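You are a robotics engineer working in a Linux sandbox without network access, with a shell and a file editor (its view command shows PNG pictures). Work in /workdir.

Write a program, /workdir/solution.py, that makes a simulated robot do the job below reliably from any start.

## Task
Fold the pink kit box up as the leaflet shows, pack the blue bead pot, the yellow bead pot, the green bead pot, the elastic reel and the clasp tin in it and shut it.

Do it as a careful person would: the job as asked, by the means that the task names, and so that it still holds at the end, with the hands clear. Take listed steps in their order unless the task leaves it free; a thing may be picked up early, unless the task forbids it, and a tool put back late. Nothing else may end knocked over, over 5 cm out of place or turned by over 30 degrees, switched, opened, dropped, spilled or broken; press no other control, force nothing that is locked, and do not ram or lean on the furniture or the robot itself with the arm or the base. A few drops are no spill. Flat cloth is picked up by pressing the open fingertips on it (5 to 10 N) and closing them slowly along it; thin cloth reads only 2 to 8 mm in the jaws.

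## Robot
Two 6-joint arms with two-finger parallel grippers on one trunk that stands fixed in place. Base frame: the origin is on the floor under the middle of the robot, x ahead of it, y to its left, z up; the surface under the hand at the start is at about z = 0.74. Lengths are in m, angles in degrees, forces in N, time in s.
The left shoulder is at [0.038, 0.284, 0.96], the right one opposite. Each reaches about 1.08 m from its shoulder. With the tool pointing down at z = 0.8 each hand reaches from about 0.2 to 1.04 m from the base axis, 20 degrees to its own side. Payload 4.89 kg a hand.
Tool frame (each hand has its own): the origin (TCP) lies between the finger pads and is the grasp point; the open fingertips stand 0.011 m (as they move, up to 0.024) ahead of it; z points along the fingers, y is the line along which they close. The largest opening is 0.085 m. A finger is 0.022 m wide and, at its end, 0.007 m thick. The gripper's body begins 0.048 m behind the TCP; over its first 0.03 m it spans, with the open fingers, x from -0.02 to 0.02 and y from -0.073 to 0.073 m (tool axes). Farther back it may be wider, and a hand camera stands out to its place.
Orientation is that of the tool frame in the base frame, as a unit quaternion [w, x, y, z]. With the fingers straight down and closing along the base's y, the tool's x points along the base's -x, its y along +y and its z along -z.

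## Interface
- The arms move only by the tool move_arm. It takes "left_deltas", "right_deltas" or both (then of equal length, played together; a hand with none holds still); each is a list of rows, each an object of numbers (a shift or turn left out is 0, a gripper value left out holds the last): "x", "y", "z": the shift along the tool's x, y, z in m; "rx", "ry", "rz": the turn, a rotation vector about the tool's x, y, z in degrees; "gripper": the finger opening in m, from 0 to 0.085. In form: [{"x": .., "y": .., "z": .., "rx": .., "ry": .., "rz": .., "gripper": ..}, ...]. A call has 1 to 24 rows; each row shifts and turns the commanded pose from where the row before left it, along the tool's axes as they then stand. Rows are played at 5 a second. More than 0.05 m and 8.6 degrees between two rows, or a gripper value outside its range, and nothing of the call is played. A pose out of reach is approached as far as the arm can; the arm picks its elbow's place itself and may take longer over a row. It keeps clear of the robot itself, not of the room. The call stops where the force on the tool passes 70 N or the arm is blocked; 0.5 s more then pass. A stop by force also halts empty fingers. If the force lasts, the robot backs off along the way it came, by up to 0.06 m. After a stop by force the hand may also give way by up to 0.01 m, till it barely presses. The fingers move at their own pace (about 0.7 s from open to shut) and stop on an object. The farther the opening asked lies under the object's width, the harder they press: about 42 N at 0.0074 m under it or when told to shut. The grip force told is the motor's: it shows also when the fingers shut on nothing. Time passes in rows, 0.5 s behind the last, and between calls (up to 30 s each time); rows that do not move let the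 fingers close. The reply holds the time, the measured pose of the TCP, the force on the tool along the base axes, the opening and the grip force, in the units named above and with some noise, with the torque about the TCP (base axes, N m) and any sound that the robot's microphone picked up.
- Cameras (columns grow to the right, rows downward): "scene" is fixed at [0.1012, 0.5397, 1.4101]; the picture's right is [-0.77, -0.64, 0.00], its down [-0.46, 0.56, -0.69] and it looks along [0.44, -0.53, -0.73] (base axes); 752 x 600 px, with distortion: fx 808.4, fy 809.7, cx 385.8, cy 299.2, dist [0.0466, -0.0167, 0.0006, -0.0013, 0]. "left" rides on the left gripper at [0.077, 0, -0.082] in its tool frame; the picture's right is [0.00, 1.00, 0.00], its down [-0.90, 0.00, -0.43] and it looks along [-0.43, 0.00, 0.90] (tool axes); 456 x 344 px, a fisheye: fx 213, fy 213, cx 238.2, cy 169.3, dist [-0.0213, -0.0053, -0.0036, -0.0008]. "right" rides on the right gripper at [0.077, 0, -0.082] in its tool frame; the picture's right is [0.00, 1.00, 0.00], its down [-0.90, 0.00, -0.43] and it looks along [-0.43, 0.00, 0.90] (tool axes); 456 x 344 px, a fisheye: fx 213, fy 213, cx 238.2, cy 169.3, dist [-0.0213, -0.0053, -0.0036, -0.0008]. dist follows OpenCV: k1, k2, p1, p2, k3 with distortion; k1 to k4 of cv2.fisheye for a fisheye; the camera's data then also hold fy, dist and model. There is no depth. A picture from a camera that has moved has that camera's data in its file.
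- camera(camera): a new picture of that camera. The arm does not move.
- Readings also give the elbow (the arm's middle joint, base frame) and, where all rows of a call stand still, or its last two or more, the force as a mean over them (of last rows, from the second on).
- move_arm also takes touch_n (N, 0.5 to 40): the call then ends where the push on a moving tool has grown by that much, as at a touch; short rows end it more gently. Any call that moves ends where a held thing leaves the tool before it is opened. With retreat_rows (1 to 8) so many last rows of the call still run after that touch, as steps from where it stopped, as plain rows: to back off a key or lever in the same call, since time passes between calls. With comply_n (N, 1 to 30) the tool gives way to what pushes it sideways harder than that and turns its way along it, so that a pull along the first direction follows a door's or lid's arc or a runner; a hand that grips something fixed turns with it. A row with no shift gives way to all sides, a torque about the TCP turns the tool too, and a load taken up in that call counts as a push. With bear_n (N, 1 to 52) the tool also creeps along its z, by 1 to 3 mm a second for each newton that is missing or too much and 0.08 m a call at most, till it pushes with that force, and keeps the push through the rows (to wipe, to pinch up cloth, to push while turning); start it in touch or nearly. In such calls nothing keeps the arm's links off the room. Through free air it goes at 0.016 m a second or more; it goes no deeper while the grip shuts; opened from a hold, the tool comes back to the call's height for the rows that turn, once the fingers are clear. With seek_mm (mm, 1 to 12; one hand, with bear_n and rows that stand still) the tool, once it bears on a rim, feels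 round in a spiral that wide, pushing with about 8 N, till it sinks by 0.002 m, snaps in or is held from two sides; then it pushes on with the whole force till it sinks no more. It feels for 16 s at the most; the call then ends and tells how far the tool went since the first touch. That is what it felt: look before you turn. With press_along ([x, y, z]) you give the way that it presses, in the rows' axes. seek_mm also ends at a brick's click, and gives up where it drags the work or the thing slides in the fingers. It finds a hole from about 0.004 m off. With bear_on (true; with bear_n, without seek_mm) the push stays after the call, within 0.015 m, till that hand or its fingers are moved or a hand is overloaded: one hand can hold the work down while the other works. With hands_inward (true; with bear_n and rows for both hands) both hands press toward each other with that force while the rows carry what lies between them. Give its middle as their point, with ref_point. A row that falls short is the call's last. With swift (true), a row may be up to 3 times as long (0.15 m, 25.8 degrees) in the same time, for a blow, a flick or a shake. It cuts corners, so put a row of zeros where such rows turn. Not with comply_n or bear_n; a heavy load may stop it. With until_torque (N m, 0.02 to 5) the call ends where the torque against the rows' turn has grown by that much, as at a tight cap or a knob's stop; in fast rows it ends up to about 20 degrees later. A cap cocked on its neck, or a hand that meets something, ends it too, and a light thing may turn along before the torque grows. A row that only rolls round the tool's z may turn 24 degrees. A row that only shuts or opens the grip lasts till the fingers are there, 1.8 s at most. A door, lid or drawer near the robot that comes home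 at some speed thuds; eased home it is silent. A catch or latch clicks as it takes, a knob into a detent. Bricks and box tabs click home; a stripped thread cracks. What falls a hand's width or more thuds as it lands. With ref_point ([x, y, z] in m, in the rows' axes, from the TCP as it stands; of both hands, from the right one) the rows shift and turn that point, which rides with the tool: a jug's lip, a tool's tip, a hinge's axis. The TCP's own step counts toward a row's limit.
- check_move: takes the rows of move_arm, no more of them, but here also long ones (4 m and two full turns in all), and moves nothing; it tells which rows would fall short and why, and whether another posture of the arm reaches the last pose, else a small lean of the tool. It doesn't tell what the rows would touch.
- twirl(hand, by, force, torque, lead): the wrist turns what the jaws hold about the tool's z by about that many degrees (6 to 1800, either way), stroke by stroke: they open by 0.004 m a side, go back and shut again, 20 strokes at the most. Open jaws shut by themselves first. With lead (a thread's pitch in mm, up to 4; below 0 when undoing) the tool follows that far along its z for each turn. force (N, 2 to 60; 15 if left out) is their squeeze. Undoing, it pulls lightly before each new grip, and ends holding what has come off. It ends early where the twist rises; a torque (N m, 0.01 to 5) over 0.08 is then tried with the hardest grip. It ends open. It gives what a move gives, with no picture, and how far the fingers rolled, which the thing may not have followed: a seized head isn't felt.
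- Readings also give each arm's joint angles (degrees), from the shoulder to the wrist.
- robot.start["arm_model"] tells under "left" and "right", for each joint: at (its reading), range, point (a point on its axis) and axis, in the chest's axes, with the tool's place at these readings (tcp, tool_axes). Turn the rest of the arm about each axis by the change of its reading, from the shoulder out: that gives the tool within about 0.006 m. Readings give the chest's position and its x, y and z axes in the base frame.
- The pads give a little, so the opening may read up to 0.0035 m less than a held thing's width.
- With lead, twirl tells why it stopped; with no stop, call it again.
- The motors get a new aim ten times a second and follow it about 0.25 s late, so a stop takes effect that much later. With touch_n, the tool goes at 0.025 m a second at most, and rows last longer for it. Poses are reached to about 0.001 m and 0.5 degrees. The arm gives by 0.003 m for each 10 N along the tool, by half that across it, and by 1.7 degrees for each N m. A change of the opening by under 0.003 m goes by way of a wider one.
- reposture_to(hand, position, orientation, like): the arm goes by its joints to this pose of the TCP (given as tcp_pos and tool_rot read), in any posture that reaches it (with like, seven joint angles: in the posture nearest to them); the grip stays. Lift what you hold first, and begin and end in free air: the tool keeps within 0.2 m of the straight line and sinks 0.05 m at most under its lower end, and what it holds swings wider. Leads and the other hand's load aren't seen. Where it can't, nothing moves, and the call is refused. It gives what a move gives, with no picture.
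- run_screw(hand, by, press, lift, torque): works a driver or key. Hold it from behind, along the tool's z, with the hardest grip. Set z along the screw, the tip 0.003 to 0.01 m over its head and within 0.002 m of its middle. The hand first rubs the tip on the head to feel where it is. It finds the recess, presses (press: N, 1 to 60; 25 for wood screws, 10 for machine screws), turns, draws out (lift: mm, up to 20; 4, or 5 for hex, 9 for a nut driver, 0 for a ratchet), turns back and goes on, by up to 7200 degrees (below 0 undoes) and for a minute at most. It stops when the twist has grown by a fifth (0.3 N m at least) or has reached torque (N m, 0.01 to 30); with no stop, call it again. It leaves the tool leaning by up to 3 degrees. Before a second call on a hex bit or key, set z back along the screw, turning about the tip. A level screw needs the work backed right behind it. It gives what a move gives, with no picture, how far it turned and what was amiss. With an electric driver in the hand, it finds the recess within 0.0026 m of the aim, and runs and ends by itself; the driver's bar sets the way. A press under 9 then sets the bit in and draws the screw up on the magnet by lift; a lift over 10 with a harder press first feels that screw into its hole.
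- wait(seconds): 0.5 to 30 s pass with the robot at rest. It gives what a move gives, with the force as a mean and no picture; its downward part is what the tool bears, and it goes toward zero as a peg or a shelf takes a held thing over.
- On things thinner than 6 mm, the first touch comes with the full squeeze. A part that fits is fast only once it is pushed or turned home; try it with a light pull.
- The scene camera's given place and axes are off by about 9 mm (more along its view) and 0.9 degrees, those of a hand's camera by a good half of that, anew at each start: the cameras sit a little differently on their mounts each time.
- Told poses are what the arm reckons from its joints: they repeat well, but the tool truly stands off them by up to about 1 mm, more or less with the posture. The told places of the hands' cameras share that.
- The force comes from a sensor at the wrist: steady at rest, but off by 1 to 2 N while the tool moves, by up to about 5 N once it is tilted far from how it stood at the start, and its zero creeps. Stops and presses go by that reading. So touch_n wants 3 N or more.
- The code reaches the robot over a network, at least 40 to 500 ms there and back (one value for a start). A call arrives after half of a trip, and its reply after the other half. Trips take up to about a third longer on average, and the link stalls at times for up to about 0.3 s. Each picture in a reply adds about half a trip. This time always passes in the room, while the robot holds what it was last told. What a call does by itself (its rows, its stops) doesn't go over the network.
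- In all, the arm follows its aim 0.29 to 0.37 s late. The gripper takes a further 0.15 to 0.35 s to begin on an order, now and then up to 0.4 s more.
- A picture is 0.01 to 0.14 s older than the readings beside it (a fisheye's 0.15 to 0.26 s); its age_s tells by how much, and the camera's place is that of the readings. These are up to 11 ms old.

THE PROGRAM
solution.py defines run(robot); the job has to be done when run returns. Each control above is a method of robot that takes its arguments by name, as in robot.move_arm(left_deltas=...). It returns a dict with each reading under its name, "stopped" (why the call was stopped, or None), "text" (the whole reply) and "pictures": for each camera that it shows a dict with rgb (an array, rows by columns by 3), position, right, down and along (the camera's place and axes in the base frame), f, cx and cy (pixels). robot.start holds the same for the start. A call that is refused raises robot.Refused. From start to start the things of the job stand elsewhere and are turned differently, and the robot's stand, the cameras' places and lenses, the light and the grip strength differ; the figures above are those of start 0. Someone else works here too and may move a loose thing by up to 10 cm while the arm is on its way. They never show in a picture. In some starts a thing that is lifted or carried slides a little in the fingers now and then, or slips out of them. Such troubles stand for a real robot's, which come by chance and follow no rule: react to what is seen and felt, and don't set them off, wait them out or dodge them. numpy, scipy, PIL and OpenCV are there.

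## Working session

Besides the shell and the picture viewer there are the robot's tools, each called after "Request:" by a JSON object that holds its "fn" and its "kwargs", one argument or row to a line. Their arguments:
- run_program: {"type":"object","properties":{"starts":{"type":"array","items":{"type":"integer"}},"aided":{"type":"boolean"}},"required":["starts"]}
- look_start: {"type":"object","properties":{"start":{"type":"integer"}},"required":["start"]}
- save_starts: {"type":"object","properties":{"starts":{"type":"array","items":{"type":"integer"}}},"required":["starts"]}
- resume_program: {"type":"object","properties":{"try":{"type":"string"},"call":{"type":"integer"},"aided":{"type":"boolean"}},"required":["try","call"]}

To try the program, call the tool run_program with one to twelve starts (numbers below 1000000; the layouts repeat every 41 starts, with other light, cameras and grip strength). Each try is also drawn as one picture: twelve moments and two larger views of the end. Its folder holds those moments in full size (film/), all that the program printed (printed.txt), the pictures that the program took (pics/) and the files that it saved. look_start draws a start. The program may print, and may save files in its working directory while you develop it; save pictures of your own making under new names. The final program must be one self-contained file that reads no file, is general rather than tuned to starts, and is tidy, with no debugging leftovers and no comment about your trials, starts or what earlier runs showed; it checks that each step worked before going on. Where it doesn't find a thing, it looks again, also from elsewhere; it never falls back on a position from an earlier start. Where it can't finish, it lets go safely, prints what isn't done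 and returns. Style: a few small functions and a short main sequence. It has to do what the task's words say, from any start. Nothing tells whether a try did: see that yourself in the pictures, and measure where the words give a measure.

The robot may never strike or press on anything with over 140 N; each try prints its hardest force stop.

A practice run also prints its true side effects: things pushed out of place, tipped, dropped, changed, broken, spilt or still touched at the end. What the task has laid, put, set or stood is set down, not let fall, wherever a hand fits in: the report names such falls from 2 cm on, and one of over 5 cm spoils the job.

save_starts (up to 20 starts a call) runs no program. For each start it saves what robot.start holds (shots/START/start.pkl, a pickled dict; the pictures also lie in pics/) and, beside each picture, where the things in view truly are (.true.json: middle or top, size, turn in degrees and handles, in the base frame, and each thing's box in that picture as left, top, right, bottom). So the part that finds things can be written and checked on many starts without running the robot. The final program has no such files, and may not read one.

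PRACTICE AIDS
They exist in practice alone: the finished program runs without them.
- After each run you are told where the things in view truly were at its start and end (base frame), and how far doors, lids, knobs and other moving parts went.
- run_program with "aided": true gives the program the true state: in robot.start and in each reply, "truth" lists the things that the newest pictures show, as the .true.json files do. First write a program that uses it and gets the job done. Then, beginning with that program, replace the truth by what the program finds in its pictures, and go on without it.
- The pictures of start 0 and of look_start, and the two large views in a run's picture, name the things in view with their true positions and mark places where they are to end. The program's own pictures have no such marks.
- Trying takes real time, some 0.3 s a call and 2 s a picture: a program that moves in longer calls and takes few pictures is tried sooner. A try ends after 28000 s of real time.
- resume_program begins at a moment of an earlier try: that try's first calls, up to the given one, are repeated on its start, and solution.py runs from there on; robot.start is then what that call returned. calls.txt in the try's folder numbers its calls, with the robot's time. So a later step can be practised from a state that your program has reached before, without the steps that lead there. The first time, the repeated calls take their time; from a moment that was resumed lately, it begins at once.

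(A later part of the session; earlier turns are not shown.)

```bash
cd /workdir; cat dev/src/d_cell.py dev/src/e_steps.py
```

```text
# ---------------------------------------------------------------- planning

TRUNK = np.array([(x, y / 50, z) for y in range(-25, 26) for x, z in ((.15, .76), (.15, .8), (.11, .8))])
HALF_TURNS = [turn(Z, 0), turn(Z, 180)]


def crowding(clearance):
    """The cost of passing something this closely."""
    return 20 * np.exp(-np.maximum(clearance, -0.05) / 0.007)


def pressing(points, leans=(20, 30, 40)):
    """All the ways for a shut hand to stand on one of the points."""
    poses = []
    for lean in [(0, 0)] + [(k * cos(to), k * sin(to)) for k in leans for to in range(0, 360, 30)]:
        for yaw in range(0, 360, 30):
            up = tool((0, 0, 0), yaw, lean)[2, :2].round(2)
            poses.append(tool((0, 0, 0), yaw, lean, at=(*(-np.sign(up) * (0.011, 0.006)), TIP)))
    return np.concatenate([shift(*point) @ poses for point in points])


class Job:
    """A hand at work in a frame that rides on the box."""

    def __init__(self, cell, hand, frame, spin):
        self.cell, self.hand, self.frame, self.spin = cell, hand, frame, spin

    def path(self, poses):
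        return [self.cell.box.pose @ self.frame @ pose @ self.spin for pose in poses]

    def move(self, poses, **options):
        self.cell.arms.follow({self.hand: self.path(poses)}, **options)

    def push(self, poses, **options):
        """Moves, stands still and gives the force that the hand then meets."""
        self.move(poses + poses[-1:] * 3, **options)
        return self.cell.arms.load(self.hand)

    def land(self, pose):
        self.cell.arms.land({self.hand: self.path([pose])[0]})

    def grip(self, gap):
        arms = self.cell.arms
        arms.move({self.hand: [arms.aim[self.hand]]}, gaps={self.hand: gap})
        return arms.opening(self.hand)


class Cell:
    """The robot and what it knows of the box, the things and the table."""

    def __init__(self, robot):
        self.arms = Arms(robot)
        self.mounts = {hand: np.zeros(6) for hand in HANDS}
        self.box = self.ground = self.holder = None
        self.things, self.touched = {}, ()

    def picture(self, hand):
        arms = self.arms
        picture = Picture(arms.robot.camera(camera=hand)['pictures'][hand], self.mounts[hand])
        fingers = hand_balls(arms.opening(hand))[:10]
        picture.blot_out(carry(arms.pose(hand), fingers[:, :3]), fingers[:, 3])
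        return picture

    def note_things(self, pictures):
        """Keeps the best view of each thing, unless another is known to stand there."""
        finds = [find for picture in pictures for find in spot_things(picture, self.box).items()]
        seen = {}
        for name, (pose, _) in sorted(finds, key=lambda find: find[1][1]):
            if name not in seen and self.thing_at(pose[:3, 3], 0.02) in (name, None):
                seen[name] = self.things[name] = pose
        return seen

    def thing_at(self, place, within):
        return next((name for name, pose in self.things.items() if norm(pose[:3, 3] - place) < within), None)

    def look(self, *hands, loose=()):
        """Brings the box and the things up to date; gives the things seen."""
        pictures = [self.picture(hand) for hand in hands]
        box = track_box(self.box, pictures, loose)
        if not box:
            raise Trouble('the box does not look as it should')
        self.box = box
        return self.note_things(pictures)

    def inland(self, points):
        """How far from the table's edge these points of the box frame are."""
        return self.ground.read(self.ground.inland, carry(self.box.pose, points)[None])[0]

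    def holds(self, points):
        """The ways to press on those of the box's points that the table bears."""
        inland = self.inland(points)
        return pressing(np.asarray(points)[inland >= min(0.015, inland.max())] + Z * CARD)

    def obstacles(self, without=(), stages=()):
        """All that a hand must not touch, with the box as it is and as it will be."""
        points = [TRUNK] + ([self.ground.clutter] if self.ground else [])
        if self.box:
            points += [self.box.bent(angles).raised(without) for angles in ({}, *stages)]
        rim = [(0.022 * cos(a), 0.022 * sin(a), THING_HEIGHT) for a in range(0, 360, 30)]
        points += [carry(pose, rim) for name, pose in self.things.items() if name not in without]
        return cKDTree(np.vstack(points))

    def rate(self, hand, paths, gap, obstacles):
        """The cost of each of the paths for this hand, with its balls."""
        centres, radii, spare = arm_balls(hand, paths, gap)
        clearance = obstacles.query(centres, distance_upper_bound=0.12)[0] - radii
        cost = crowding(clearance).max(axis=1).sum(axis=-1) / 2 + crowding(1.5 * spare.min(axis=1))
        cost += 4 * (1 + paths[:, 0, 2, 2])
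        return cost + rows_between(hand, self.arms.aim[hand], paths[:, 0]) / 15, centres, radii

    def stands(self, hand, holds, stages):
        """Where the other hand might be meanwhile: the best poses with costs and balls."""
        aim = self.arms.aim[hand]
        if holds is None:
            poses = between(hand, lifted(aim), parked(hand), np.linspace(0, 1, 7))
        else:
            poses = np.array([aim] * (hand == self.holder) + list(self.box.pose @ holds))
        cost, centres, radii = self.rate(hand, poses[:, None], 0, self.obstacles((), stages))
        cost[0] -= 3 * (hand == self.holder)
        best = np.argsort(cost)[:500]
        return poses[best], cost[best], centres[best, 0], radii

    def choose(self, keys, ways, holds, gap, touched, stages, hands):
        """The hand and the way that do the key poses best, and the other hand's pose."""
        paths = [Job(self, None, *way).path(keys) for way in ways]
        paths = np.array([[lifted(path[0]), *path, lifted(path[-1])] for path in paths])
        obstacles, options = self.obstacles(touched), []
        for hand in hands:
            cost, centres, radii = self.rate(hand, paths, gap, obstacles)
            poses, extra, others, their_radii = self.stands(other(hand), holds, stages)
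            for index in np.argsort(cost)[:6]:
                apart = cdist(others.reshape(-1, 3), centres[index].reshape(-1, 3)) - np.tile(radii, len(keys) + 2)
                apart = (apart.min(axis=1).reshape(len(poses), -1) - their_radii).min(axis=1)
                total = cost[index] + extra + crowding(apart - 0.04 * (holds is None))
                options.append((total.min(), hand, ways[index], poses[total.argmin()]))
        total, *best = min(options, key=lambda option: option[0])
        if total > 200:
            raise Trouble('there is no room for the hands')
        return best

    def route_cost(self, paths, obstacles, gaps):
        """How much closer to anything the hands come on the way than at its ends."""
        balls = {hand: arm_balls(hand, np.array(paths.get(hand, [self.arms.aim[hand]])), gaps[hand])
                 for hand in HANDS}
        (left, radii, _), (right, _, _) = balls.values()
        clearances = [(norm(left[:, :, None] - right[:, None]) - radii - radii[:, None]).min(axis=(1, 2))]
        clearances += [(obstacles.query(balls[hand][0], distance_upper_bound=0.12)[0] - radii).min(axis=1)
                       for hand in paths]
        costs = crowding(np.array(clearances) - 0.01)
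        return (costs.max(axis=1) - costs[:, [0, -1]].max(axis=1)).sum()

    def travel(self, goals, gaps=()):
        """Takes hands through free air to their goals, by a detour if need be."""
        aim, obstacles = self.arms.aim, self.obstacles()
        stops = {hand: {'a': aim[hand], 'A': lifted(aim[hand], 0.26), 'P': parked(hand),
                        'G': lifted(goal, 0.26), 'g': goal} for hand, goal in goals.items()}
        routes = []
        for codes in product(('aggg', 'aagg', 'aaag', 'aAGg', 'aPPg', 'aPGg', 'aAPg'), repeat=len(goals)):
            paths = {hand: [aim[hand]] for hand in goals}
            for leg in range(3):
                ends = {hand: (stops[hand][code[leg]], stops[hand][code[leg + 1]])
                        for hand, code in zip(goals, codes)}
                count = int(max(rows_between(hand, *ends[hand]) for hand in goals) + 0.999)
                for hand in goals:
                    paths[hand].extend(between(hand, *ends[hand], np.linspace(0, 1, count + 1)[1:]))
            risk = self.route_cost(paths, obstacles, {**self.arms.gap, **dict(gaps)})
            routes.append((risk + len(paths[hand]) / 10, paths))
            if risk < 0.5 and len(routes) == 1:
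                break
        paths = min(routes, key=lambda route: route[0])[1]
        self.arms.follow({hand: path[1:] + [goals[hand]] * 2 for hand, path in paths.items()}, gaps=gaps)

    def lift(self, *hands):
        """Takes hands straight up to where they pass over the walls."""
        aim = self.arms.aim
        paths = {hand: [lifted(aim[hand])] for hand in hands
                 if lifted(aim[hand])[2, 3] > aim[hand][2, 3] + 0.002}
        if paths:
            self.arms.move(paths, step=0.03)
        if self.holder in hands:
            self.holder = None

    def begin(self, keys, ways, holds=None, gap=0.0, touched=(), stages=(), hands=HANDS):
        """Brings a hand over the first key pose, the other over a hold or out of the way.

        A way is a frame on the box with a spin of the tool.  `touched` names what
        the working hand may touch, and `stages` the folds that the box will go through.
        """
        if self.holder and not self.still_holds(holds):
            self.lift(*HANDS)
        hand, way, stand = self.choose(keys, ways, holds, gap, touched, stages, hands)
        job, helper, self.touched = Job(self, hand, *way), other(hand), touched
        goals, gaps = {hand: lifted(job.path(keys)[0]), helper: lifted(stand)}, {hand: gap, helper: 0}
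        if np.allclose(stand, self.arms.aim[helper]):
            del goals[helper]
        self.lift(*goals)
        self.travel(goals, {hand: gaps[hand] for hand in goals if gaps[hand] != self.arms.gap[hand]})
        return job

    def begin_held(self, keys, ways, holds, press=0.013, **options):
        """Sets a hand down at the first key pose, with the other pressing on one of the holds."""
        job = self.begin(keys, ways, holds, **options)
        self.look(*HANDS)
        if self.holder:
            job.land(keys[0])
            return job
        helper, holds = other(job.hand), self.box.pose @ holds
        hold = holds[abs(holds - self.arms.aim[helper])[:, :2].sum(axis=(1, 2)).argmin()]
        self.arms.land({job.hand: job.path(keys)[0], helper: shift(z=0.004) @ hold})
        self.holder = helper
        self.arms.follow({helper: [shift(z=-press) @ hold] * 3}, step=0.004)
        if self.arms.load(helper) < 1200 * press:
            raise Trouble('the holding hand does not bear on the card')
        return job

    def still_holds(self, holds):
        """Whether the holding hand stands about where one of the holds is."""
        if holds is None:
            return False
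        tips = (self.box.pose @ holds @ shift(z=TIP))[:, :3, 3]
        return norm(tips - carry(self.arms.aim[self.holder], Z * TIP)).min() < 0.02


def other(hand):
    return 'right' if hand == 'left' else 'left'


def lifted(pose, height=HOVER):
    """The pose, raised until the fingertips are at least this far over the table."""
    return shift(z=max(0.0, TABLE + height - carry(pose, Z * TIP)[2])) @ pose


# ---------------------------------------------------------------- getting ready

def look_round(cell, places, yaws):
    """Pictures from both hands, each over one of two places."""
    places, pictures = sorted(places, key=lambda place: -place[1]), []
    for yaw in yaws:
        cell.travel({hand: tool(place, yaw) for hand, place in zip(HANDS, places)}, dict.fromkeys(HANDS, 0))
        pictures += [cell.picture(hand) for hand in HANDS]
    return pictures


def find_box(cell, mounts=()):
    """Searches the table for the box from high up; gives the pictures that show it."""
    angles, yaws = {}, np.arange(0, 360, 3)
    if cell.box:
        angles, yaws = cell.box.angles, yaws[cell.box.pose[:2, 0] @ (cos(yaws), sin(yaws)) > cos(50)]
    rough = search_box(angles, yaws, [cell.picture(hand) for hand in HANDS])
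    for ahead in (0.5, 0.35, 0.65):
        middle = carry(rough.pose, (-0.05, 0.03, 0.3)) if rough else np.array([ahead, 0, TABLE + 0.3])
        middle[:2] = middle[:2].clip((0.35, -0.15), (0.7, 0.15))
        pictures = look_round(cell, (middle + 0.2 * Y, middle - 0.2 * Y), (110, 250, 180))
        rough = search_box(angles, yaws, pictures)
        box = rough and track_box(rough, pictures, cell.touched, mounts)
        if box:
            cell.box = box
            return pictures
    raise Trouble('the box is not to be seen')


def find_box_again(cell):
    try:
        cell.look(*HANDS, loose=cell.touched)
    except Trouble:
        cell.note_things(find_box(cell))


def survey(cell):
    """Finds the blank, calibrates the hand cameras on it and maps the table."""
    mounts = list(cell.mounts.values())
    pictures = find_box(cell, mounts)
    pictures += look_round(cell, carry(cell.box.pose, [(0, -0.1, 0.13), (0, 0.2, 0.13)]), (180,))
    box = track_box(cell.box, pictures, mounts=mounts)
    if not box:
        raise Trouble('the blank has moved')
    cell.box, cell.ground = box, Ground(box, pictures)
    cell.note_things(pictures)


def best_move(cell, borne, free, turns):
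    """The (x, y, turn) of the box that best puts `borne` on the table and `free` in the clear."""
    box, ground = cell.box, cell.ground
    moves = np.array(list(product(np.arange(-12, 13) / 100, np.arange(-20, 13) / 100, turns)))

    def moved(points, share=1.0):
        (x, y, yaw), (u, v, _) = share * moves.T[..., None], np.transpose(points)
        x, y = x + u * cos(yaw) - v * sin(yaw), y + u * sin(yaw) + v * cos(yaw)
        return carry(box.pose, np.stack([x, y, 0 * x], axis=-1))[..., :2]

    def room(places):
        gaps = [norm(places - pose[:2, 3]) - 0.025 for pose in cell.things.values()]
        return np.min([ground.read(ground.room, places), places[..., 0] - 0.15, *gaps], axis=(0, 2))

    outline = np.vstack(list(Box(shift(), box.angles).outlines().values()))[::3]
    swept = np.min([room(moved(outline, share)) for share in (0.25, 0.5, 0.75, 1)], axis=0)
    effort = (2 + norm(moves * (20, 20, 0.08)) + crowding(swept + 0.005)) * moves.any(axis=1)
    places = moved(free)
    away = norm(abs(places) - ARM_ROOT[:2])
    reach = np.min([away - 0.28, 0.84 - away, places[..., 0] - 0.185], axis=(0, 2))
    inland = ground.read(ground.inland, moved(borne)).min(axis=1)
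    return moves[(crowding(np.array([inland, room(places), reach])).sum(axis=0) + effort).argmin()]


def make_room(cell, borne, free):
    """Slides the box to where the next folds can be made: by its front wall, or under a fingertip."""
    walled = cell.box.angles['inner wall'] > 45
    x, y, yaw = best_move(cell, borne, free, range(-20, 21, 5) if walled else [0])
< truncated lines 309-341 >
... shift(y=y), spin) for y in offsets for spin in HALF_TURNS]


def confirm(cell, angles, slack=15, about=()):
    """Looks whether creases rest at these `angles`; others are only guessed to be `about` so."""
    guesses = {**angles, **dict(about)}
    cell.box = cell.box.bent(guesses)
    cell.look(*HANDS, loose=list(guesses))
    for name, angle in angles.items():
        if abs(cell.box.angles[name] - angle) > slack:
            raise Trouble(f'the {name} rests at {cell.box.angles[name]:.0f} degrees')


def pry_up(job, reach, low):
    """Lifts a flat panel by its edge: once to loosen it, then till it stands."""
    outside = finger(reach + 0.011, 0.003)
    stand = [finger((reach - 0.007) * cos(a), reach * (sin(a) - 0.23)) for a in range(15, 61, 5)]
    for bite, z in ((0.009, low), (0.01, -0.0007), (0.012, -0.001)):
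        loosen = [finger(reach * cos(a) - bite, reach * sin(a) + z) for a in range(0, 37, 3)]
        job.move([finger(reach + 0.004, z)] + loosen, step=0.003)
        job.move([finger(reach + 0.009, 0.4 * reach), outside, outside], step=0.008)
        if job.push([finger(reach + 0.002, 0.001)] + stand + [finger(-0.008, 0.72 * reach)], step=0.005) > 1.8:
            return
        job.move([finger(reach + 0.011, 0.8 * reach), outside, outside], step=0.008)
    raise Trouble('the card does not come up')


def fold_up(cell, name, overbend, dwell, rest):
    """Bends a side, a wing or the flap so far over that it springs back to `rest`."""
    crease, reach = PANELS[name].crease, PANELS[name].reach
    bend = [finger(0.73 * reach * cos(a) - 0.002, 0.73 * reach * sin(a)) for a in np.linspace(60, overbend, 9)]
    job = cell.begin_held([finger(reach + 0.011, 0.003), bend[3], bend[-1]], at_crease(name, (0, -0.02, 0.02)),
                          cell.holds(carry(crease, grid([-0.11], (-0.03, 0, 0.03)))),
                          touched=[name], stages=[{name: 90}, {name: overbend}])
    if cell.box.angles[name] < 50:
        on_table = cell.inland(carry(crease, [X * (reach + 0.04)]))[0] > 0
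        pry_up(job, reach, -0.0007 if on_table else 0.0004)
    else:
        job.move([finger(reach, 0.6 * reach)] + bend[:4], step=0.008)
    job.move(bend[4:])
    if dwell:
        cell.arms.wait(dwell)
    job.move(bend[::-1] + [finger(0.8 * reach, 0.7 * reach)], step=0.01)
    cell.lift(*HANDS)
    confirm(cell, {name: rest}, about={ear: -17 for ear, panel in PANELS.items() if panel.parent == name})


def fold_ear(cell, side, end):
    """Sweeps an ear round into the box, then nudges its side upright again."""
    name, sx, sy = f'{side} {end} ear', SIDES[side], 1 if end == 'back' else -1

    def orbit(angle, radius=0.046, z=0.011):
        place = sx * (0.08 - radius * sin(angle)), sy * (0.078 + radius * cos(angle)), z
        lean = sx * np.interp(angle, (-38, -5, 20, 90), (0, 12, 12, 0)), sy * np.interp(angle, (-20, 45), (0, 10))
        return tool(place, 90, lean)

    def nudge(x, z=0.035):
        return tool((sx * x, sy * 0.055, z), 90, (0, sy * 6))

    sweep = [orbit(a) for a in np.linspace(-20, 149, 16)]
    job = cell.begin_held([orbit(-38, 0.054), orbit(0), orbit(45), orbit(90), sweep[-1], nudge(0.087), nudge(0.112)],
                          [(shift(), turn(Z, spin)) for spin in range(0, 360, 30)],
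                          cell.holds(grid((-0.025, 0, 0.025), [-sy * 0.035])), touched=[f'{side} side', name])
    job.move(sweep)
    job.move(sweep[:5:-1] + [orbit(45, z=HOVER)])
    if end == 'front':
        job.move([nudge(0.112, 0.075)] * 2 + [nudge(0.112)] * 2 + [nudge(0.1)] + [nudge(0.087)] * 6
                 + [nudge(0.095), nudge(0.11), nudge(0.11, HOVER)], step=0.03)
    confirm(cell, {f'{side} side': 86, name: 88})


def lift_front(cell):
    """Kinks the front strip's end up, gets a finger under it and creases it at the floor."""
    outside = finger(0.1155, 0.003)
    kink = [finger(0.05 + np.interp(a, (0, 12), (0.05, 0.0475)) * cos(a), 0.051 * sin(a) - 0.0005)
            for a in range(0, 46, 3)]
    stand = [finger((0.101 - 0.011 * sin(a)) * cos(a), (0.101 - 0.011 * sin(a)) * sin(a) + 0.001)
             for a in (*range(0, 30, 3), *range(30, 91, 6))]
    job = cell.begin_held([outside, stand[12], stand[-1]], at_crease('front wall'), cell.holds([(0, 0.045, 0)]),
                          touched=FRONT)
    job.move([finger(0.109, -0.0005), *kink], step=0.003)
    job.move([finger(0.112, 0.022), outside, outside], step=0.006)
    job.move(stand, step=0.012)
    job.move([finger(0.0585, 0.085), finger(0.1085, 0.07), finger(0.1085, 0.12)], step=0.02)
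    confirm(cell, {'front wall': 38}, slack=18, about={'inner wall': 15})


def roll_front(cell):
    """Rolls the inner wall over the front ears and clicks its tabs into the floor."""
    gap, ahead = 0.045, 0.0212

    def jaws(y, z, lean=0, at=0.0):
        return tool((0, y, z), 0, (0, lean), at=(0, -at, ahead))

    back = gap / 2 + 0.0065
    wall = [jaws(-0.083 - 0.09 * cos(a), 0.09 * sin(a), -10, back) for a in np.linspace(35, 90, 8)]
    over = [jaws(-0.079 + 0.044 * sin(a), 0.053 + 0.04 * cos(a), -10 * cos(a), back) for a in range(0, 91, 10)]
    seat = [jaws(y, z, 3, gap / 2) for y, z in ((-.054, .005), (-.062, .005), (-.083, .012), (-.083, .012),
                                                (-.083, .012), (-.083, .004))]
    start, astride = jaws(-0.185, 0.05, -10, back), jaws(-0.078, 0.018)
    job = cell.begin_held([start, wall[-1], over[-1], seat[0]], IN_PLACE, cell.holds([(0, 0.045, 0)]),
                          gap=gap, touched=FRONT)
    job.move(wall)
    job.move(over)
    job.move([jaws(-0.066, 0.04), astride], step=0.004)
    for _ in range(3):
        job.move(seat, step=0.003)
        job.move([astride], step=0.006)
        thickness = job.grip(0)
        job.grip(gap)
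        if thickness < 0.0125:
            cell.lift(job.hand)
            cell.box = cell.box.bent(dict(zip(FRONT, (89.5, 82, 97, 90, 90))))
            return
    raise Trouble('the tabs are not in their slots')


def crease_back_wall(cell):
    """Lifts the cover by its flap, so that a finger fits under it afterwards."""
    def pinch(angle, z=0.018):
        pull, lean = 0.002 * min(angle / 10, 1), 14 + angle / 6
        return PANELS['back wall'].folded(angle) @ tool((0, 0.2846 + z * sin(lean) + pull, z * cos(lean)), 0, (0, lean))

    job = cell.begin_held([pinch(max(cell.box.angles['back wall'], 0)), pinch(48)], IN_PLACE, ON_FRONT_WALL, 0.007,
                          gap=0.04, touched=COVER)
    if not 0.0007 < job.grip(0) < 0.008:
        raise Trouble('the fingers missed the flap')
    job.move([pinch(a) for a in (*np.linspace(max(cell.box.angles['back wall'], 3), 48, 11), *[48] * 12)])
    job.move([pinch(a) for a in range(45, 19, -5)])
    job.grip(0.04)
    job.move([pinch(20, 0.07), shift(z=0.03) @ pinch(20, 0.07)])
    confirm(cell, {'back wall': 22}, slack=12, about={'lid': 0, 'flap': 72})


def hook(angle):
    """A finger under the far end of the lid, with the cover raised by this angle."""
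    return finger(0.18 * cos(angle), 0.18 * sin(angle), np.interp(angle, (15, 80), (32, 10)))


def swing_cover_up(cell, then=()):
    """Hooks a finger under the lid and stands the back wall upright."""
    swing = [hook(a) for a in np.linspace(np.clip(cell.box.angles['back wall'] - 20, 5.5, 30), 90, 20)]
    job = cell.begin_held([shift(0.05) @ swing[0], swing[10], swing[-1], *then], at_crease('back wall'),
                          ON_FRONT_WALL, 0.007, touched=COVER)
    job.move(swing[:1], step=0.008)
    job.move(swing)
    return job


def raise_back_wall(cell):
    job = swing_cover_up(cell)
    cell.arms.wait(10)
    job.move([hook(a) for a in range(85, 29, -5)] + [shift(0.05) @ hook(30)])
    confirm(cell, {'back wall': 48}, slack=20, about={'lid': 0})


def shut(cell):
    """Lowers the lid, tucks its flap behind the front wall and presses it home."""
    def on_lid(angle):
        return finger(0.002 * sin(angle) - 0.11 * cos(angle), 0.051 + 0.11 * sin(angle) + 0.002 * cos(angle),
                      np.clip(angle, 0, 15))

    job = swing_cover_up(cell, [on_lid(45), on_lid(13)])
    job.move([on_lid(a) for a in (85, 75, 65, 55, 48, 42)], step=0.012)
    stand = shift(z=0.007 + 0.003) @ np.linalg.inv(cell.box.pose) @ cell.arms.aim[cell.holder]
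    tucker, cell.holder = Job(cell, cell.holder, shift(), stand), None
    tucker.move([shift(z=0.004)] * 2 + [shift(y=-0.025)], step=0.01)
    job.move([on_lid(a) for a in (36, 31, 25, 21)], step=0.007)
    tucker.move([shift(y=0.004)], step=0.004)
    if job.push([on_lid(12)], step=0.004) > 9:
        raise Trouble('the flap or a wing has caught on a wall')
    tucker.move([shift(y=-0.025), shift(0, -0.07, 0.06)], step=0.03)
    job.move([on_lid(-2)], step=0.003)
    cell.arms.wait(20)
    job.move([shift(z=0.025) @ on_lid(-2)], step=0.003)
    cell.lift(job.hand)
    cell.box = cell.box.bent(dict.fromkeys(COVER, 88))
    confirm(cell, {'back wall': 88, 'lid': 90}, slack=8)


# ---------------------------------------------------------------- packing

def grasp(width, z=0.002):
    """The hand on a thing that stands at the origin."""
    return tool((0, 0, z), at=(0, 0, np.interp(width, (0.02, 0.04, 0.06), (0.0237, 0.0219, 0.0185))))


def find_thing(cell, name):
    """Looks from one place after another until the thing is seen."""
    for x, yaw in product((-0.13, 0.0), (180, 120, 240)):
        if name in cell.things:
            return
        places = carry(cell.box.pose, [(x, -0.18, 0.3), (x, 0.2, 0.3)])
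        cell.note_things(look_round(cell, places, [yaw]))
    if name not in cell.things:
        raise Trouble(f'the {name} is not to be seen')


def pick(cell, name):
    """Picks the thing up after a close look at it."""
    width = THINGS[name][0]
    yaws = range(0, 360, 180 if name == 'clasp tin' else 20)
    tilts = [shift(z=-0.011 * abs(sin(tilt))) @ turn(Y, tilt, 0.022 * Z) for tilt in (0, -20, 20, -38, 38)]
    for _ in range(4):
        find_thing(cell, name)
        planned = cell.things.pop(name)
        frame = np.linalg.inv(cell.box.pose) @ planned
        ways = [(frame @ turn(Z, yaw), tilt) for yaw in yaws for tilt in tilts]
        job = cell.begin([grasp(width)], ways, gap=width + 0.022)
        aim = cell.box.pose @ job.frame
        seen = cell.look(job.hand).get(name)
        if seen is not None and norm((seen - planned)[:3, 3]) < 0.012:
            break
    else:
        raise Trouble(f'the {name} is not where it seemed to be')
    twist = np.degrees(np.arctan(planned[:3, 1] @ seen[:3, 0] / (planned[:3, 0] @ seen[:3, 0] + 1e-9)))
    job.frame = np.linalg.inv(cell.box.pose) @ shift(*(seen - planned)[:3, 3]) @ aim
    job.frame = job.frame @ turn(Z, twist * (name == 'clasp tin'))
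    job.land(grasp(width))
    if abs(job.grip(width - 0.012) - width + 0.001) > 0.005:
        raise Trouble(f'the fingers missed the {name}')
    del cell.things[name]
    return job


def free_places(cell, depth):
    """Where in the box a thing may go: in the middle, or round what stands there."""
    middle = shift(0, 0.004, CARD)
    sides = [middle @ turn(Z, yaw) @ shift(0.025 + depth / 2) for yaw in range(0, 360, 90)]
    for places in ([middle, middle @ turn(Z, 90)], sides):
        free = [place for place in places if not cell.thing_at((cell.box.pose @ place)[:3, 3], 0.019 + depth / 2)]
        if free:
            return free
    raise Trouble('there is no room left in the box')


def set_down(job, width):
    job.move([grasp(width, 0.025)] * 3, step=0.03)
    job.cell.arms.move({job.hand: job.path([grasp(width, 0)])}, step=0.003, touch_n=4)
    job.grip(width + 0.008)
    job.cell.lift(job.hand)


def pack(cell, name):
    """Carries the thing into the box; if that cannot be done, puts it back."""
    width, depth = THINGS[name]
    fetch = pick(cell, name)
    hand = fetch.hand
    try:
        ways = [(place @ half, fetch.spin) for place in free_places(cell, depth) for half in HALF_TURNS]
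        job = cell.begin([grasp(width)], ways, gap=cell.arms.gap[hand], hands=[hand])
        cell.look(hand)
    except Trouble:
        cell.travel({hand: lifted(fetch.path([grasp(width)])[0])})
        set_down(fetch, width)
        raise
    if cell.arms.opening(hand) < width - 0.007:
        raise Trouble(f'the {name} has slipped out')
    set_down(job, width)
    seen = cell.look(hand).get(name)
    if seen is None or abs(np.linalg.inv(cell.box.pose) @ seen)[:2, 3].max() > 0.058:
        raise Trouble(f'the {name} is not in the box')


# ---------------------------------------------------------------- the job

def steps():
    """The job in order, as (what it achieves, the room it needs, function, arguments)."""
    floor = [*grid((-0.05, 0.05), (-0.05, 0.06)), (0, -0.09, 0), (0, 0.13, 0)]
    yield 'blank found', None, survey, ()
    room = floor, [*grid((-0.155, 0.155), [0]), *grid((-0.135, 0.135), (-0.14, 0.14))]
    for side in SIDES:
        yield f'{side} side up', room, fold_up, (f'{side} side', 152, 15, 88)
    for end, side in product(('back', 'front'), SIDES):
        yield f'{side} {end} ear in', room, fold_ear, (side, end)
    yield 'front wall up', (floor, grid((-0.02, 0.02), (-0.21, -0.24))), lift_front, ()
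    yield 'inner wall rolled over', None, roll_front, ()
    room = [*floor, *grid((-0.04, 0.04), [0.2])], grid((-0.145, 0.145), [0.22])
    for side in SIDES:
        yield f'{side} wing in', room, fold_up, (f'{side} wing', 145, 0, 80)
    room = [*floor, (0, 0.18, 0)], grid([0], (-0.12, 0.36, 0.43))
    yield 'flap in', room, fold_up, ('flap', 141, 0, 77)
    yield 'back wall creased', None, crease_back_wall, ()
    yield 'back wall up', room, raise_back_wall, ()
    for name in THINGS:
        yield f'{name} packed', None, pack, (name,)
    yield 'lid shut', None, shut, ()


def let_go(cell):
    """Opens any hand that grips something and lifts both hands clear."""
    arms = cell.arms
    for hand in HANDS:
        if arms.opening(hand) > arms.gap[hand] + 0.0007:
            arms.move({hand: [arms.aim[hand]]}, gaps={hand: min(arms.opening(hand) + 0.012, 0.085)})
    cell.lift(*HANDS)


def attempt(cell, goal, room, step, arguments):
    """Does a step, taking a fresh look and trying again where it goes wrong."""
    for tries in range(3):
        try:
            if tries and cell.ground:
                find_box_again(cell)
            if room:
                make_room(cell, *room)
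            step(cell, *arguments)
            return True
        except (Trouble, cell.arms.robot.Refused) as trouble:
            print(f'{goal}: {trouble}')
            let_go(cell)
    return False


def run(robot):
    cell = Cell(robot)
    to_do = list(steps())
    while to_do and attempt(cell, *to_do[0]):
        del to_do[0]
    cell.lift(*HANDS)
    cell.travel({hand: parked(hand) for hand in HANDS})
    print('Not done: ' + ', '.join(goal for goal, *_ in to_do) if to_do else 'The box is packed and shut.')
```

```bash
cd /workdir; sed -n 72,112p dev/src/e_steps.py; cat dev/src/b_see.py; cat dev/dbg.py
```

```text
def make_room(cell, borne, free):
    """Slides the box to where the next folds can be made: by its front wall, or under a fingertip."""
    walled = cell.box.angles['inner wall'] > 45
    x, y, yaw = best_move(cell, borne, free, range(-20, 21, 5) if walled else [0])
    if not (x or y or yaw):
        return
    slide = [shift(x * share, y * share) @ turn(Z, yaw * share) for share in (0, 0, 0.25, 0.5, 0.75, 1, 1)]
    start = tool((0, -0.078, 0.028)) if walled else tool((0, 0.03, 0.005))
    job = cell.begin([start, slide[-1] @ start], IN_PLACE, gap=0.035 * walled, touched=FRONT)
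    cell.look(job.hand)
    job.land(start)
    if walled:
        job.grip(0)
    job.move([pose @ shift(z=-0.006 * (not walled)) @ start for pose in slide], step=0.008)
    if walled:
        job.grip(0.035)
    cell.box.pose = cell.box.pose @ slide[-1]
    cell.lift(job.hand)
    cell.look(*HANDS)


# ---------------------------------------------------------------- folding

IN_PLACE = [(shift(), spin) for spin in HALF_TURNS]
FRONT = ('front wall', 'wall top', 'inner wall', 'left front ear', 'right front ear')
COVER = ('back wall', 'lid', 'flap', 'left wing', 'right wing')
ON_FRONT_WALL = np.array([tool((0, -0.0828, 0.053), yaw, (0, -lean))
                          for yaw in range(-135, -44, 15) for lean in (10, 18)])


def finger(x, z, lean=0):
    """A shut hand in a crease's frame, with the near edge of its tip at x and z."""
    return tool((x, 0, z), 0, (lean, 0), at=(-0.011, 0, TIP))


def at_crease(name, offsets=(0,)):
    return [(PANELS[name].crease @ shift(y=y), spin) for y in offsets for spin in HALF_TURNS]


def confirm(cell, angles, slack=15, about=()):
# ---------------------------------------------------------------- seeing

def sample(image, pixels):
    """The image's values at rows of (column, row) places, 0 outside it."""
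    return cv2.remap(np.float32(image), np.float32(pixels), None, cv2.INTER_LINEAR)


def disc(size):
    return cv2.getStructuringElement(cv2.MORPH_ELLIPSE, (size, size))


class Picture:
    """A hand camera's picture; `mount` corrects the camera's told place."""

    def __init__(self, data, mount):
        self.data, self.mount = data, mount
        self.told = np.eye(4)
        self.told[:3] = np.transpose([data[key] for key in ('right', 'down', 'along', 'position')])
        rgb = cv2.GaussianBlur(np.float32(data['rgb']), (0, 0), 0.7) + 4
        self.red = rgb[..., 0]
        self.lit = rgb.max(axis=2) > 45
        tint = cv2.GaussianBlur(np.log(rgb[..., ::2] / rgb[..., 1:2]), (0, 0), 0.7)
        bluish = self.lit & (tint[..., 0] < -0.12) & (tint[..., 1] > 0.03)
        # How much redder and bluer than the table each pixel is.
        self.tint = tint - (np.median(tint[bluish], axis=0) if bluish.any() else (-0.22, 0.14))
        redder, bluer = self.tint[..., 0], self.tint[..., 1]
        self.pink = self.lit & (redder + bluer > 0.15) & (redder > 0.14) & (bluer > -0.17)
        self.table = self.lit & (abs(redder + bluer) < 0.11) & (abs(bluer - redder - 0.06) < 0.2)

    def frame(self):
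        return self.told @ shift(*self.mount[:3]) @ turn(self.mount[3:], 1)

    def pixels(self, points):
        local = carry(np.linalg.inv(self.frame()), points)
        off_axis = norm(local[..., :2]) + 1e-9
        angle = np.minimum(np.arctan2(off_axis, local[..., 2]), 1.5)
        bent = angle * np.polyval([*self.data['dist'][3::-1], 1], angle ** 2)
        focal, centre = (self.data['f'], self.data['fy']), (self.data['cx'], self.data['cy'])
        return centre + local[..., :2] * (bent / off_axis)[..., None] * focal

    def blot_out(self, centres, radii):
        """Takes what these balls hide for neither card nor table."""
        hidden = np.zeros(self.red.shape, np.uint8)
        for pixel, radius, away in zip(self.pixels(centres), radii, norm(centres - self.told[:3, 3])):
            if away > 0.05:
                cv2.circle(hidden, np.int32(pixel), int(1.4 * self.data['f'] * radius / away), 1, -1)
        self.pink[hidden > 0] = self.table[hidden > 0] = False


class Chart:
    """A square grid over the table, to draw pictures on as seen from above."""

    def __init__(self, centre, half, pitch):
        self.corner, self.pitch = np.asarray(centre[:2]) - half, pitch
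        self.size = int(2 * half / pitch)

    def cells(self, points):
        return (np.asarray(points)[..., :2] - self.corner) / self.pitch

    def places(self, cells, height=0.0):
        flat = self.corner + np.asarray(cells) * self.pitch
        return np.concatenate([flat, np.full_like(flat[..., :1], TABLE + height)], axis=-1)

    def points(self, height=0.0):
        return self.places(np.indices((self.size, self.size)).T, height)

    def footprint(self, box):
        mask = np.zeros((self.size, self.size), np.uint8)
        for line in box.outlines().values():
            cv2.fillPoly(mask, [np.int32(self.cells(line) * 16)], 1, shift=4)
        return mask


def search_box(angles, yaws, pictures):
    """The rough pose at which a box, so folded, best covers what is pink."""
    chart, stencil = Chart((0.55, 0), 0.8, 0.006), Chart((0, 0), 0.372, 0.006)
    votes = sum(sample(p.pink - 1.0 * p.table, p.pixels(chart.points())) for p in pictures)
    votes = np.clip(votes, -1, 1)
    finds = []
    for yaw in yaws:
        inside = np.float32(stencil.footprint(Box(turn(Z, yaw), angles)))
        around = cv2.dilate(inside, disc(9)) - inside
        _, score, _, corner = cv2.minMaxLoc(cv2.matchTemplate(votes, inside - around, cv2.TM_CCORR))
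        finds.append((score / inside.sum(), yaw, corner))
    score, yaw, corner = max(finds)
    if score < 0.35:
        return None
    return Box(shift(*chart.places(corner + stencil.cells((0, 0)))) @ turn(Z, yaw), angles)


def faces_seen(box, picture):
    """For each panel: the outline of its face toward the camera, and that in pixels."""
    eye, faces = picture.frame()[:3, 3], {}
    for name, frame in box.frames().items():
        facing = np.sign(carry(np.linalg.inv(frame), eye)[2] - CARD / 2)
        line = (PANELS[name].outline + facing * Z * CARD / 2)[::1 if facing > 0 else -1]
        faces[name] = line, picture.pixels(carry(frame, line))
    return faces


def silhouette(faces, picture):
    mask = np.zeros(picture.red.shape, np.uint8)
    for _, pixels in faces.values():
        cv2.fillPoly(mask, [np.int32(pixels * 16)], 1, shift=4)
    return mask


def match_edges(box, picture, reach):
    """Pairs outline points with the card's edges that lie within `reach` pixels.

    Gives (panel, points on the blank, pixels of the edges, their normals).
    """
    faces = faces_seen(box, picture)
    inside = silhouette(faces, picture)
    steps = np.arange(-reach, reach + 0.1, 0.25)
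    for name, (line, pixels) in faces.items():
        run = np.roll(pixels, -1, axis=0) - pixels
        line, pixels = (line + np.roll(line, -1, axis=0)) / 2, pixels + run / 2
        normals = unit(run[:, ::-1] * (-1, 1))

        def across(image, offsets):
            return sample(image, pixels[:, None] + normals[:, None] * offsets[:, None])

        usable = across(inside, np.arange(2.5, 11, 2)).max(axis=1) < 0.5
        beyond = picture.table
        if name.endswith('ear') and box.angles[name] > 45 and box.angles['wall top'] < 45:
            usable, beyond = abs(line[:, 0]) > 0.115, picture.table | picture.pink
        drop = across(picture.red, steps - 1) - across(picture.red, steps + 1)
        drop *= (across(picture.pink, steps - 2.5) > 0.5) & (across(beyond, steps + 8) > 0.5)
        best = drop.argmax(axis=1)
        found = usable & (drop.max(axis=1) > 12) & (best > 0) & (best < len(steps) - 1)
        if found.any():
            yield name, line[found], (pixels + normals * steps[best, None])[found], normals[found]


def fit_box(box, pictures, loose=(), mounts=()):
    """Fits the box's pose, its `loose` creases and any mounts given to the pictures."""
    bent = [name for name, angle in box.angles.items() if angle or name in loose]
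    doubt = np.array([0.004, 0.004, 1.5] + [8 if name in loose else 1 for name in bent]
                     + [.003, .003, .005, .4, .4, .4] * len(mounts))

    def guess(values, names=bent):
        x, y, yaw, *rest = values * doubt
        for mount, correction in zip(mounts, np.reshape(rest[len(bent):], (-1, 6))):
            mount[:] = correction
        changed = {name: box.angles[name] + change for name, change in zip(bent, rest) if name in names}
        return Box(box.pose @ shift(x, y) @ turn(Z, yaw), {**box.angles, **changed})

    def misses(values):
        frames = guess(values).frames()
        return np.concatenate([[]] + [((picture.pixels(carry(frames[name], line)) - pixels) * normals).sum(axis=1)
                                      for picture, name, line, pixels, normals in matches])

    values = np.zeros(len(doubt))
    for reach in (16, 10, 5, 3):
        matches = [(picture, *match) for picture in pictures
                   for match in match_edges(guess(values), picture, reach)]
        for spread in (reach, reach / 4):
            weights = 1 / np.hypot(1, misses(values) / spread)
            values = least_squares(lambda v: np.r_[v, weights * misses(v)], values, method='lm', ftol=0.01).x
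    return guess(values, loose)


def covered(box, pictures, rim=0):
    """How many pixels show card, and how many table, where the box should be."""
    insides = [cv2.erode(silhouette(faces_seen(box, p), p), disc(2 * rim + 1)) > 0 for p in pictures]
    return np.sum([(p.pink[inside].sum(), p.table[inside].sum()) for p, inside in zip(pictures, insides)], axis=0)


def track_box(box, pictures, loose=(), mounts=()):
    """Fits the box, trying its loose creases at other angles too; None if it is not there."""
    box = fit_box(box, pictures, loose, mounts)
    for name in loose:
        rivals = [box] + [box.bent({name: angle}) for angle in range(-20, 151, 10)]
        scores = [covered(rival, pictures) @ (1, -1) + 700 * (rival is box) for rival in rivals]
        if np.argmax(scores):
            box = fit_box(rivals[np.argmax(scores)], pictures, loose)
    card, table = covered(box, pictures, rim=3)
    return box if table <= 0.04 * card else None


def rectangle(mask):
    return cv2.minAreaRect(cv2.findNonZero(np.uint8(mask)))


def name_thing(tint, top_sides):
    """Tells the pots by their colour, the reel and the tin by their white tops."""
    redder, bluer = tint
    short, long = sorted(top_sides)
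    if bluer > 0.08 and bluer > redder:
        return 'blue bead pot'
    if redder + bluer < -0.12 and redder < 0.08:
        return 'green bead pot'
    if bluer < -0.24:
        return 'yellow bead pot' if redder < 0.38 else None
    if 0.039 < short and long < min(0.05, 1.17 * short):
        return 'elastic reel'
    return 'clasp tin' if 0.028 < short < 0.041 and 0.043 < long < 0.058 else None


def spot_things(picture, box):
    """The things in the picture: for each, its pose and how poor the view of it is."""
    eye = picture.frame()[:3, 3]
    chart = Chart(eye, 1.2 * (eye[2] - TABLE), 0.0016)
    pixels = picture.pixels(chart.points(THING_HEIGHT))
    red, tint = sample(picture.red, pixels), sample(picture.tint, pixels)
    usual = cv2.medianBlur(np.uint8(red.clip(0, 255)), 61)
    card = picture.pink & cv2.dilate(silhouette(faces_seen(box, picture), picture), disc(7))
    ground = (sample(picture.table, pixels) > 0.5) & (red < 1.17 * usual) | (sample(card, pixels) > 0.5)
    odd = cv2.morphologyEx(np.uint8(~ground), cv2.MORPH_CLOSE, disc(3))
    blobs, _ = ndimage.label(cv2.morphologyEx(odd, cv2.MORPH_OPEN, disc(15)))
    things = {}
    for index, area in enumerate(np.bincount(blobs.ravel()) * chart.pitch ** 2):
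        if not 0.0008 < area < 0.0036:
            continue
        blob = blobs == index
        around = (cv2.dilate(np.uint8(blob), disc(9)) > 0) & ~blob
        centre, sides, yaw = rectangle(blob & (red >= 0.85 * np.percentile(red[blob], 80)))
        name = name_thing(tint[blob].mean(axis=0), np.multiply(sides, chart.pitch))
        if not name or ground[around].mean() < 0.7:
            continue
        place = chart.places(centre)
        if name.endswith('pot'):    # top and side together have their middle halfway up
            place = chart.places(rectangle(blob)[0])
            place[:2] += (place - eye)[:2] * THING_HEIGHT / 2 / (eye[2] - TABLE)
        poorness = norm(place - eye) + norm((place - eye)[:2])
        if poorness < things.get(name, (None, np.inf))[1]:
            things[name] = shift(*place) @ turn(Z, yaw + 90 * (sides[0] > sides[1])), poorness
    return things


class Ground:
    """Where the table ends and what else stands on it."""

    def __init__(self, box, pictures):
        self.chart = chart = Chart(box.pose[:3, 3], 0.6, 0.005)
        views = [picture.pixels(chart.points()) for picture in pictures]
        table = sum(sample(p.table, view) for p, view in zip(pictures, views)) > 0.9
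        table = cv2.morphologyEx(np.uint8(table), cv2.MORPH_OPEN, disc(3)) > 0
        card = cv2.dilate(chart.footprint(box), disc(3)) > 0
        parts, _ = ndimage.label(table | card)
        free = parts == np.bincount(parts[card]).argmax()
        top = np.zeros(free.shape, np.uint8)
        cv2.fillConvexPoly(top, cv2.convexHull(cv2.findNonZero(np.uint8(free & table))), 1)
        depth = ndimage.distance_transform_edt
        self.inland = (depth(top) - depth(1 - top)) * chart.pitch
        taken = cv2.morphologyEx(np.uint8((top > 0) & ~free), cv2.MORPH_OPEN, disc(13))
        self.room = (depth(1 - taken) - depth(taken)) * chart.pitch
        # The basket with the orange cloth is low; anything else may lean up high.
        cloth = sum(sample(p.lit & (p.tint[..., 0] - p.tint[..., 1] > 0.9), view)
                    for p, view in zip(pictures, views)) > 0.9
        parts, count = ndimage.label(taken)
        low = np.nan_to_num(ndimage.mean(cloth, parts, range(count + 1))) > 0.3
        heights = np.minimum(0.03 + 1.7 * -self.room, np.where(low[parts], 0.07, 0.28))
        self.clutter = (chart.points() + Z * heights[..., None])[::2, ::2][taken[::2, ::2] > 0]

    def read(self, layer, points):
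        return sample(layer, self.chart.cells(points))




# ======== dev add-on
import builtins, pickle, time, traceback, base64, zlib
np.set_printoptions(precision=1, suppress=True, linewidth=250)
def log(*a):
    with open('log.txt', 'a') as f: builtins.print(*a, file=f)
def print(*a):
    builtins.print(*a); log('PRINT', *a)
def short(n): return ''.join(w[0] for w in n.split()) if ' ' in n else n
class Spy:
    def __init__(s, r):
        s.r, s.start, s.Refused, s.n, s.t, s.truth, s.items = r, r.start, r.Refused, CALL0, 0, {}, []
        s.note(r.start); s.last = r.start
    def note(s, rep):
        s.t = rep.get('time_s', s.t)
        for t in rep.get('truth', []):
            s.truth[t['name'].replace('pink kit box ', '').replace('lid wing', 'wing').replace('lid flap', 'flap')] = dict(t, n=s.n)
            if t['name'] in ('bead pot', 'elastic reel', 'clasp tin'): s.items.append((s.n, t))
    def __getattr__(s, name):
        def call(**k):
            rep = getattr(s.r, name)(**k); s.n += 1; s.note(rep)
            if name != 'camera':
                s.last = rep
                who = [f.name for f in traceback.extract_stack()[-7:-1] if f.name not in ('move', 'follow', 'attempt', 'run', 'dev_attempt')]
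                with open('moves.txt', 'a') as f:
                    builtins.print(s.n, s.t, '>'.join(who[-3:]), *['%s%d F%s g%.4f' % (h[0], len(k.get(h + '_deltas', [])), np.array(rep[h + '_wrist_force']), rep[h + '_finger_gap']) for h in HANDS], file=f)
                extra = [l for l in rep['text'].split('\n') if l and not l.startswith(('time_s', 'left_', 'right_', 'chest', 'left joints', 'right joints', 'taken', 'stops so far'))]
                if extra: log('  [%d]' % s.n, who[-2:], ' | '.join(extra)[:250])
            return rep
        return call
def compare(cell, tag, seen=()):
    spy = cell.arms.robot; out = '  %d %s' % (spy.n, tag)
    fresh = {k: t for k, t in spy.truth.items() if t['n'] >= spy.n - 1}
    b = fresh.get('pink kit box')
    if b:
        D = np.linalg.inv(shift(*b['centre'][:2], TABLE) @ turn(Z, b['yaw'])) @ cell.box.pose
        out += ' err%s' % np.array([D[0, 3] * 1e3, D[1, 3] * 1e3, np.degrees(np.arctan2(D[1, 0], D[0, 0]))])
    if hasattr(cell, 'was'):
        D = np.linalg.inv(cell.was) @ cell.box.pose
        v = np.array([D[0, 3] * 1e3, D[1, 3] * 1e3, np.degrees(np.arctan2(D[1, 0], D[0, 0]))])
        if abs(v).max() > 1.5: out += ' moved%s' % v
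    cell.was = cell.box.pose
    old = cell.__dict__.setdefault('old', {})
    for n, a in cell.box.angles.items():
        t = fresh.get(n, {}).get('now'); o = old.setdefault(n, [0, 0])
        if abs(a - o[0]) > 3 or (t is not None and abs(t - o[1]) > 2):
            out += ' %s=%.0f/%s' % (short(n), a, '?' if t is None else '%.0f' % t); old[n] = [a, o[1] if t is None else t]
    for n in seen:
        its = [t for k, t in spy.items if k >= spy.n - 10 and t['name'] in n]
        out += ' %s' % n[:3] + (':%.0f' % (1e3 * min(norm(t['centre'][:2] - seen[n][:2, 3]) for t in its)) if its else '')
    log(out)
LOOKS = []
def dev_look(self, *hands, _look=Cell.look, **k):
    spy, seen, tag = self.arms.robot, (), 'lookFAIL'
    rec = dict(call=spy.n + 1, hands=hands, box=(self.box.pose, self.box.angles), loose=k.get('loose', ()), gaps=[self.arms.opening(h) for h in hands], things=dict(self.things))
    try:
        seen = _look(self, *hands, **k); tag = 'look'; return seen
    finally:
        compare(self, tag, seen if len(hands) == 1 else ())
        LOOKS.append(dict(rec, truth={k: t for k, t in spy.truth.items() if t['n'] >= rec['call']}, items=[t for n, t in spy.items if n >= rec['call']]))
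        pickle.dump(LOOKS, open('looks.pk', 'wb'))
def rescue_look(self, *hands, **k):
    spy = self.arms.robot; n0 = spy.n; err = None; seen = {}
    try: seen = dev_look(self, *hands, **k)
    except Trouble as e: err = e
    fresh = {k: t for k, t in spy.truth.items() if t['n'] > n0}
    for n, a in self.box.angles.items():
        t = fresh.get(n, {}).get('now')
        if t is not None and abs(a - t) > 12 and t > -3 and n != 'wall top': log('  RESCUE', n, round(a), t); self.box.angles[n] = t
    if err:
        b = fresh.get('pink kit box')
        if not b or norm(self.box.pose[:2, 3] - b['centre'][:2]) > .015: raise err
        log('  RESCUE look', spy.n); self.box.pose = shift(*b['centre'][:2], TABLE) @ turn(Z, b['yaw'])
    return seen
Cell.look = rescue_look
def dev_choose(self, *a, _c=Cell.choose):
    t0 = time.process_time(); hand, way, stand = _c(self, *a)
    S = np.linalg.inv(self.box.pose) @ stand
    log('  %d choose %s spin %.0f at %s | other tip %s lean %s yaw %.0f | cost %.1f (%.1fs)' % (self.arms.robot.n, hand, np.degrees(np.arctan2(way[1][1, 0], way[1][0, 0])), way[0][:2, 3] * 100, carry(S, Z * TIP) * 100, np.degrees(np.arcsin(-S[:2, 2])).round(), np.degrees(np.arctan2(S[1, 0], S[0, 0])), COST[0], time.process_time() - t0))
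    return hand, way, stand
Cell.choose = dev_choose
COST = [0]
def dev_attempt(cell, goal, room, step, arguments, _a=attempt):
    spy = cell.arms.robot
    if SKIP[0]:
        if goal != SKIP[0]: return True
        SKIP[0] = None
        st = pickle.loads(zlib.decompress(base64.b64decode(STATE)))
        cell.arms.aim, cell.arms.gap, cell.holder, cell.things = st['aim'], st['gap'], st['holder'], st['things']
        for h in HANDS: cell.mounts[h][:] = st['mounts'][h]
        cell.box = Box(*st['box']); cell.ground = Ground.__new__(Ground); cell.ground.__dict__.update(st['ground'])
        cell.ground.chart = Chart.__new__(Chart); cell.ground.chart.__dict__.update(st['chart'])
    if cell.ground:
        st = dict(aim=cell.arms.aim, gap=cell.arms.gap, holder=cell.holder, things=cell.things, mounts=cell.mounts, box=(cell.box.pose, cell.box.angles), call=spy.n,
                  ground={k: np.float32(v) for k, v in cell.ground.__dict__.items() if k != 'chart'}, chart=cell.ground.chart.__dict__)
        open('state_%s.pk' % goal.replace(' ', '_'), 'wb').write(zlib.compress(pickle.dumps(st)))
    if goal == UNTIL: raise StopIteration
    log('== %s  call %d t %.0f real %.0f' % (goal, spy.n, spy.t, time.time() - T0))
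    ok = _a(cell, goal, room, step, arguments)
    if goal == 'blank found' and ok: compare(cell, 'survey', cell.things); log('  mounts', *[m * [1e3, 1e3, 1e3, 1, 1, 1] for m in cell.mounts.values()])
    return ok
attempt = dev_attempt
def run(robot, _run=run):
    global T0; T0 = time.time()
    try: _run(Spy(robot))
    except StopIteration: pass
    except Exception: log(traceback.format_exc()[-1500:])
    log('end real %.0f' % (time.time() - T0), time.strftime('%T', time.gmtime(T0)))
```

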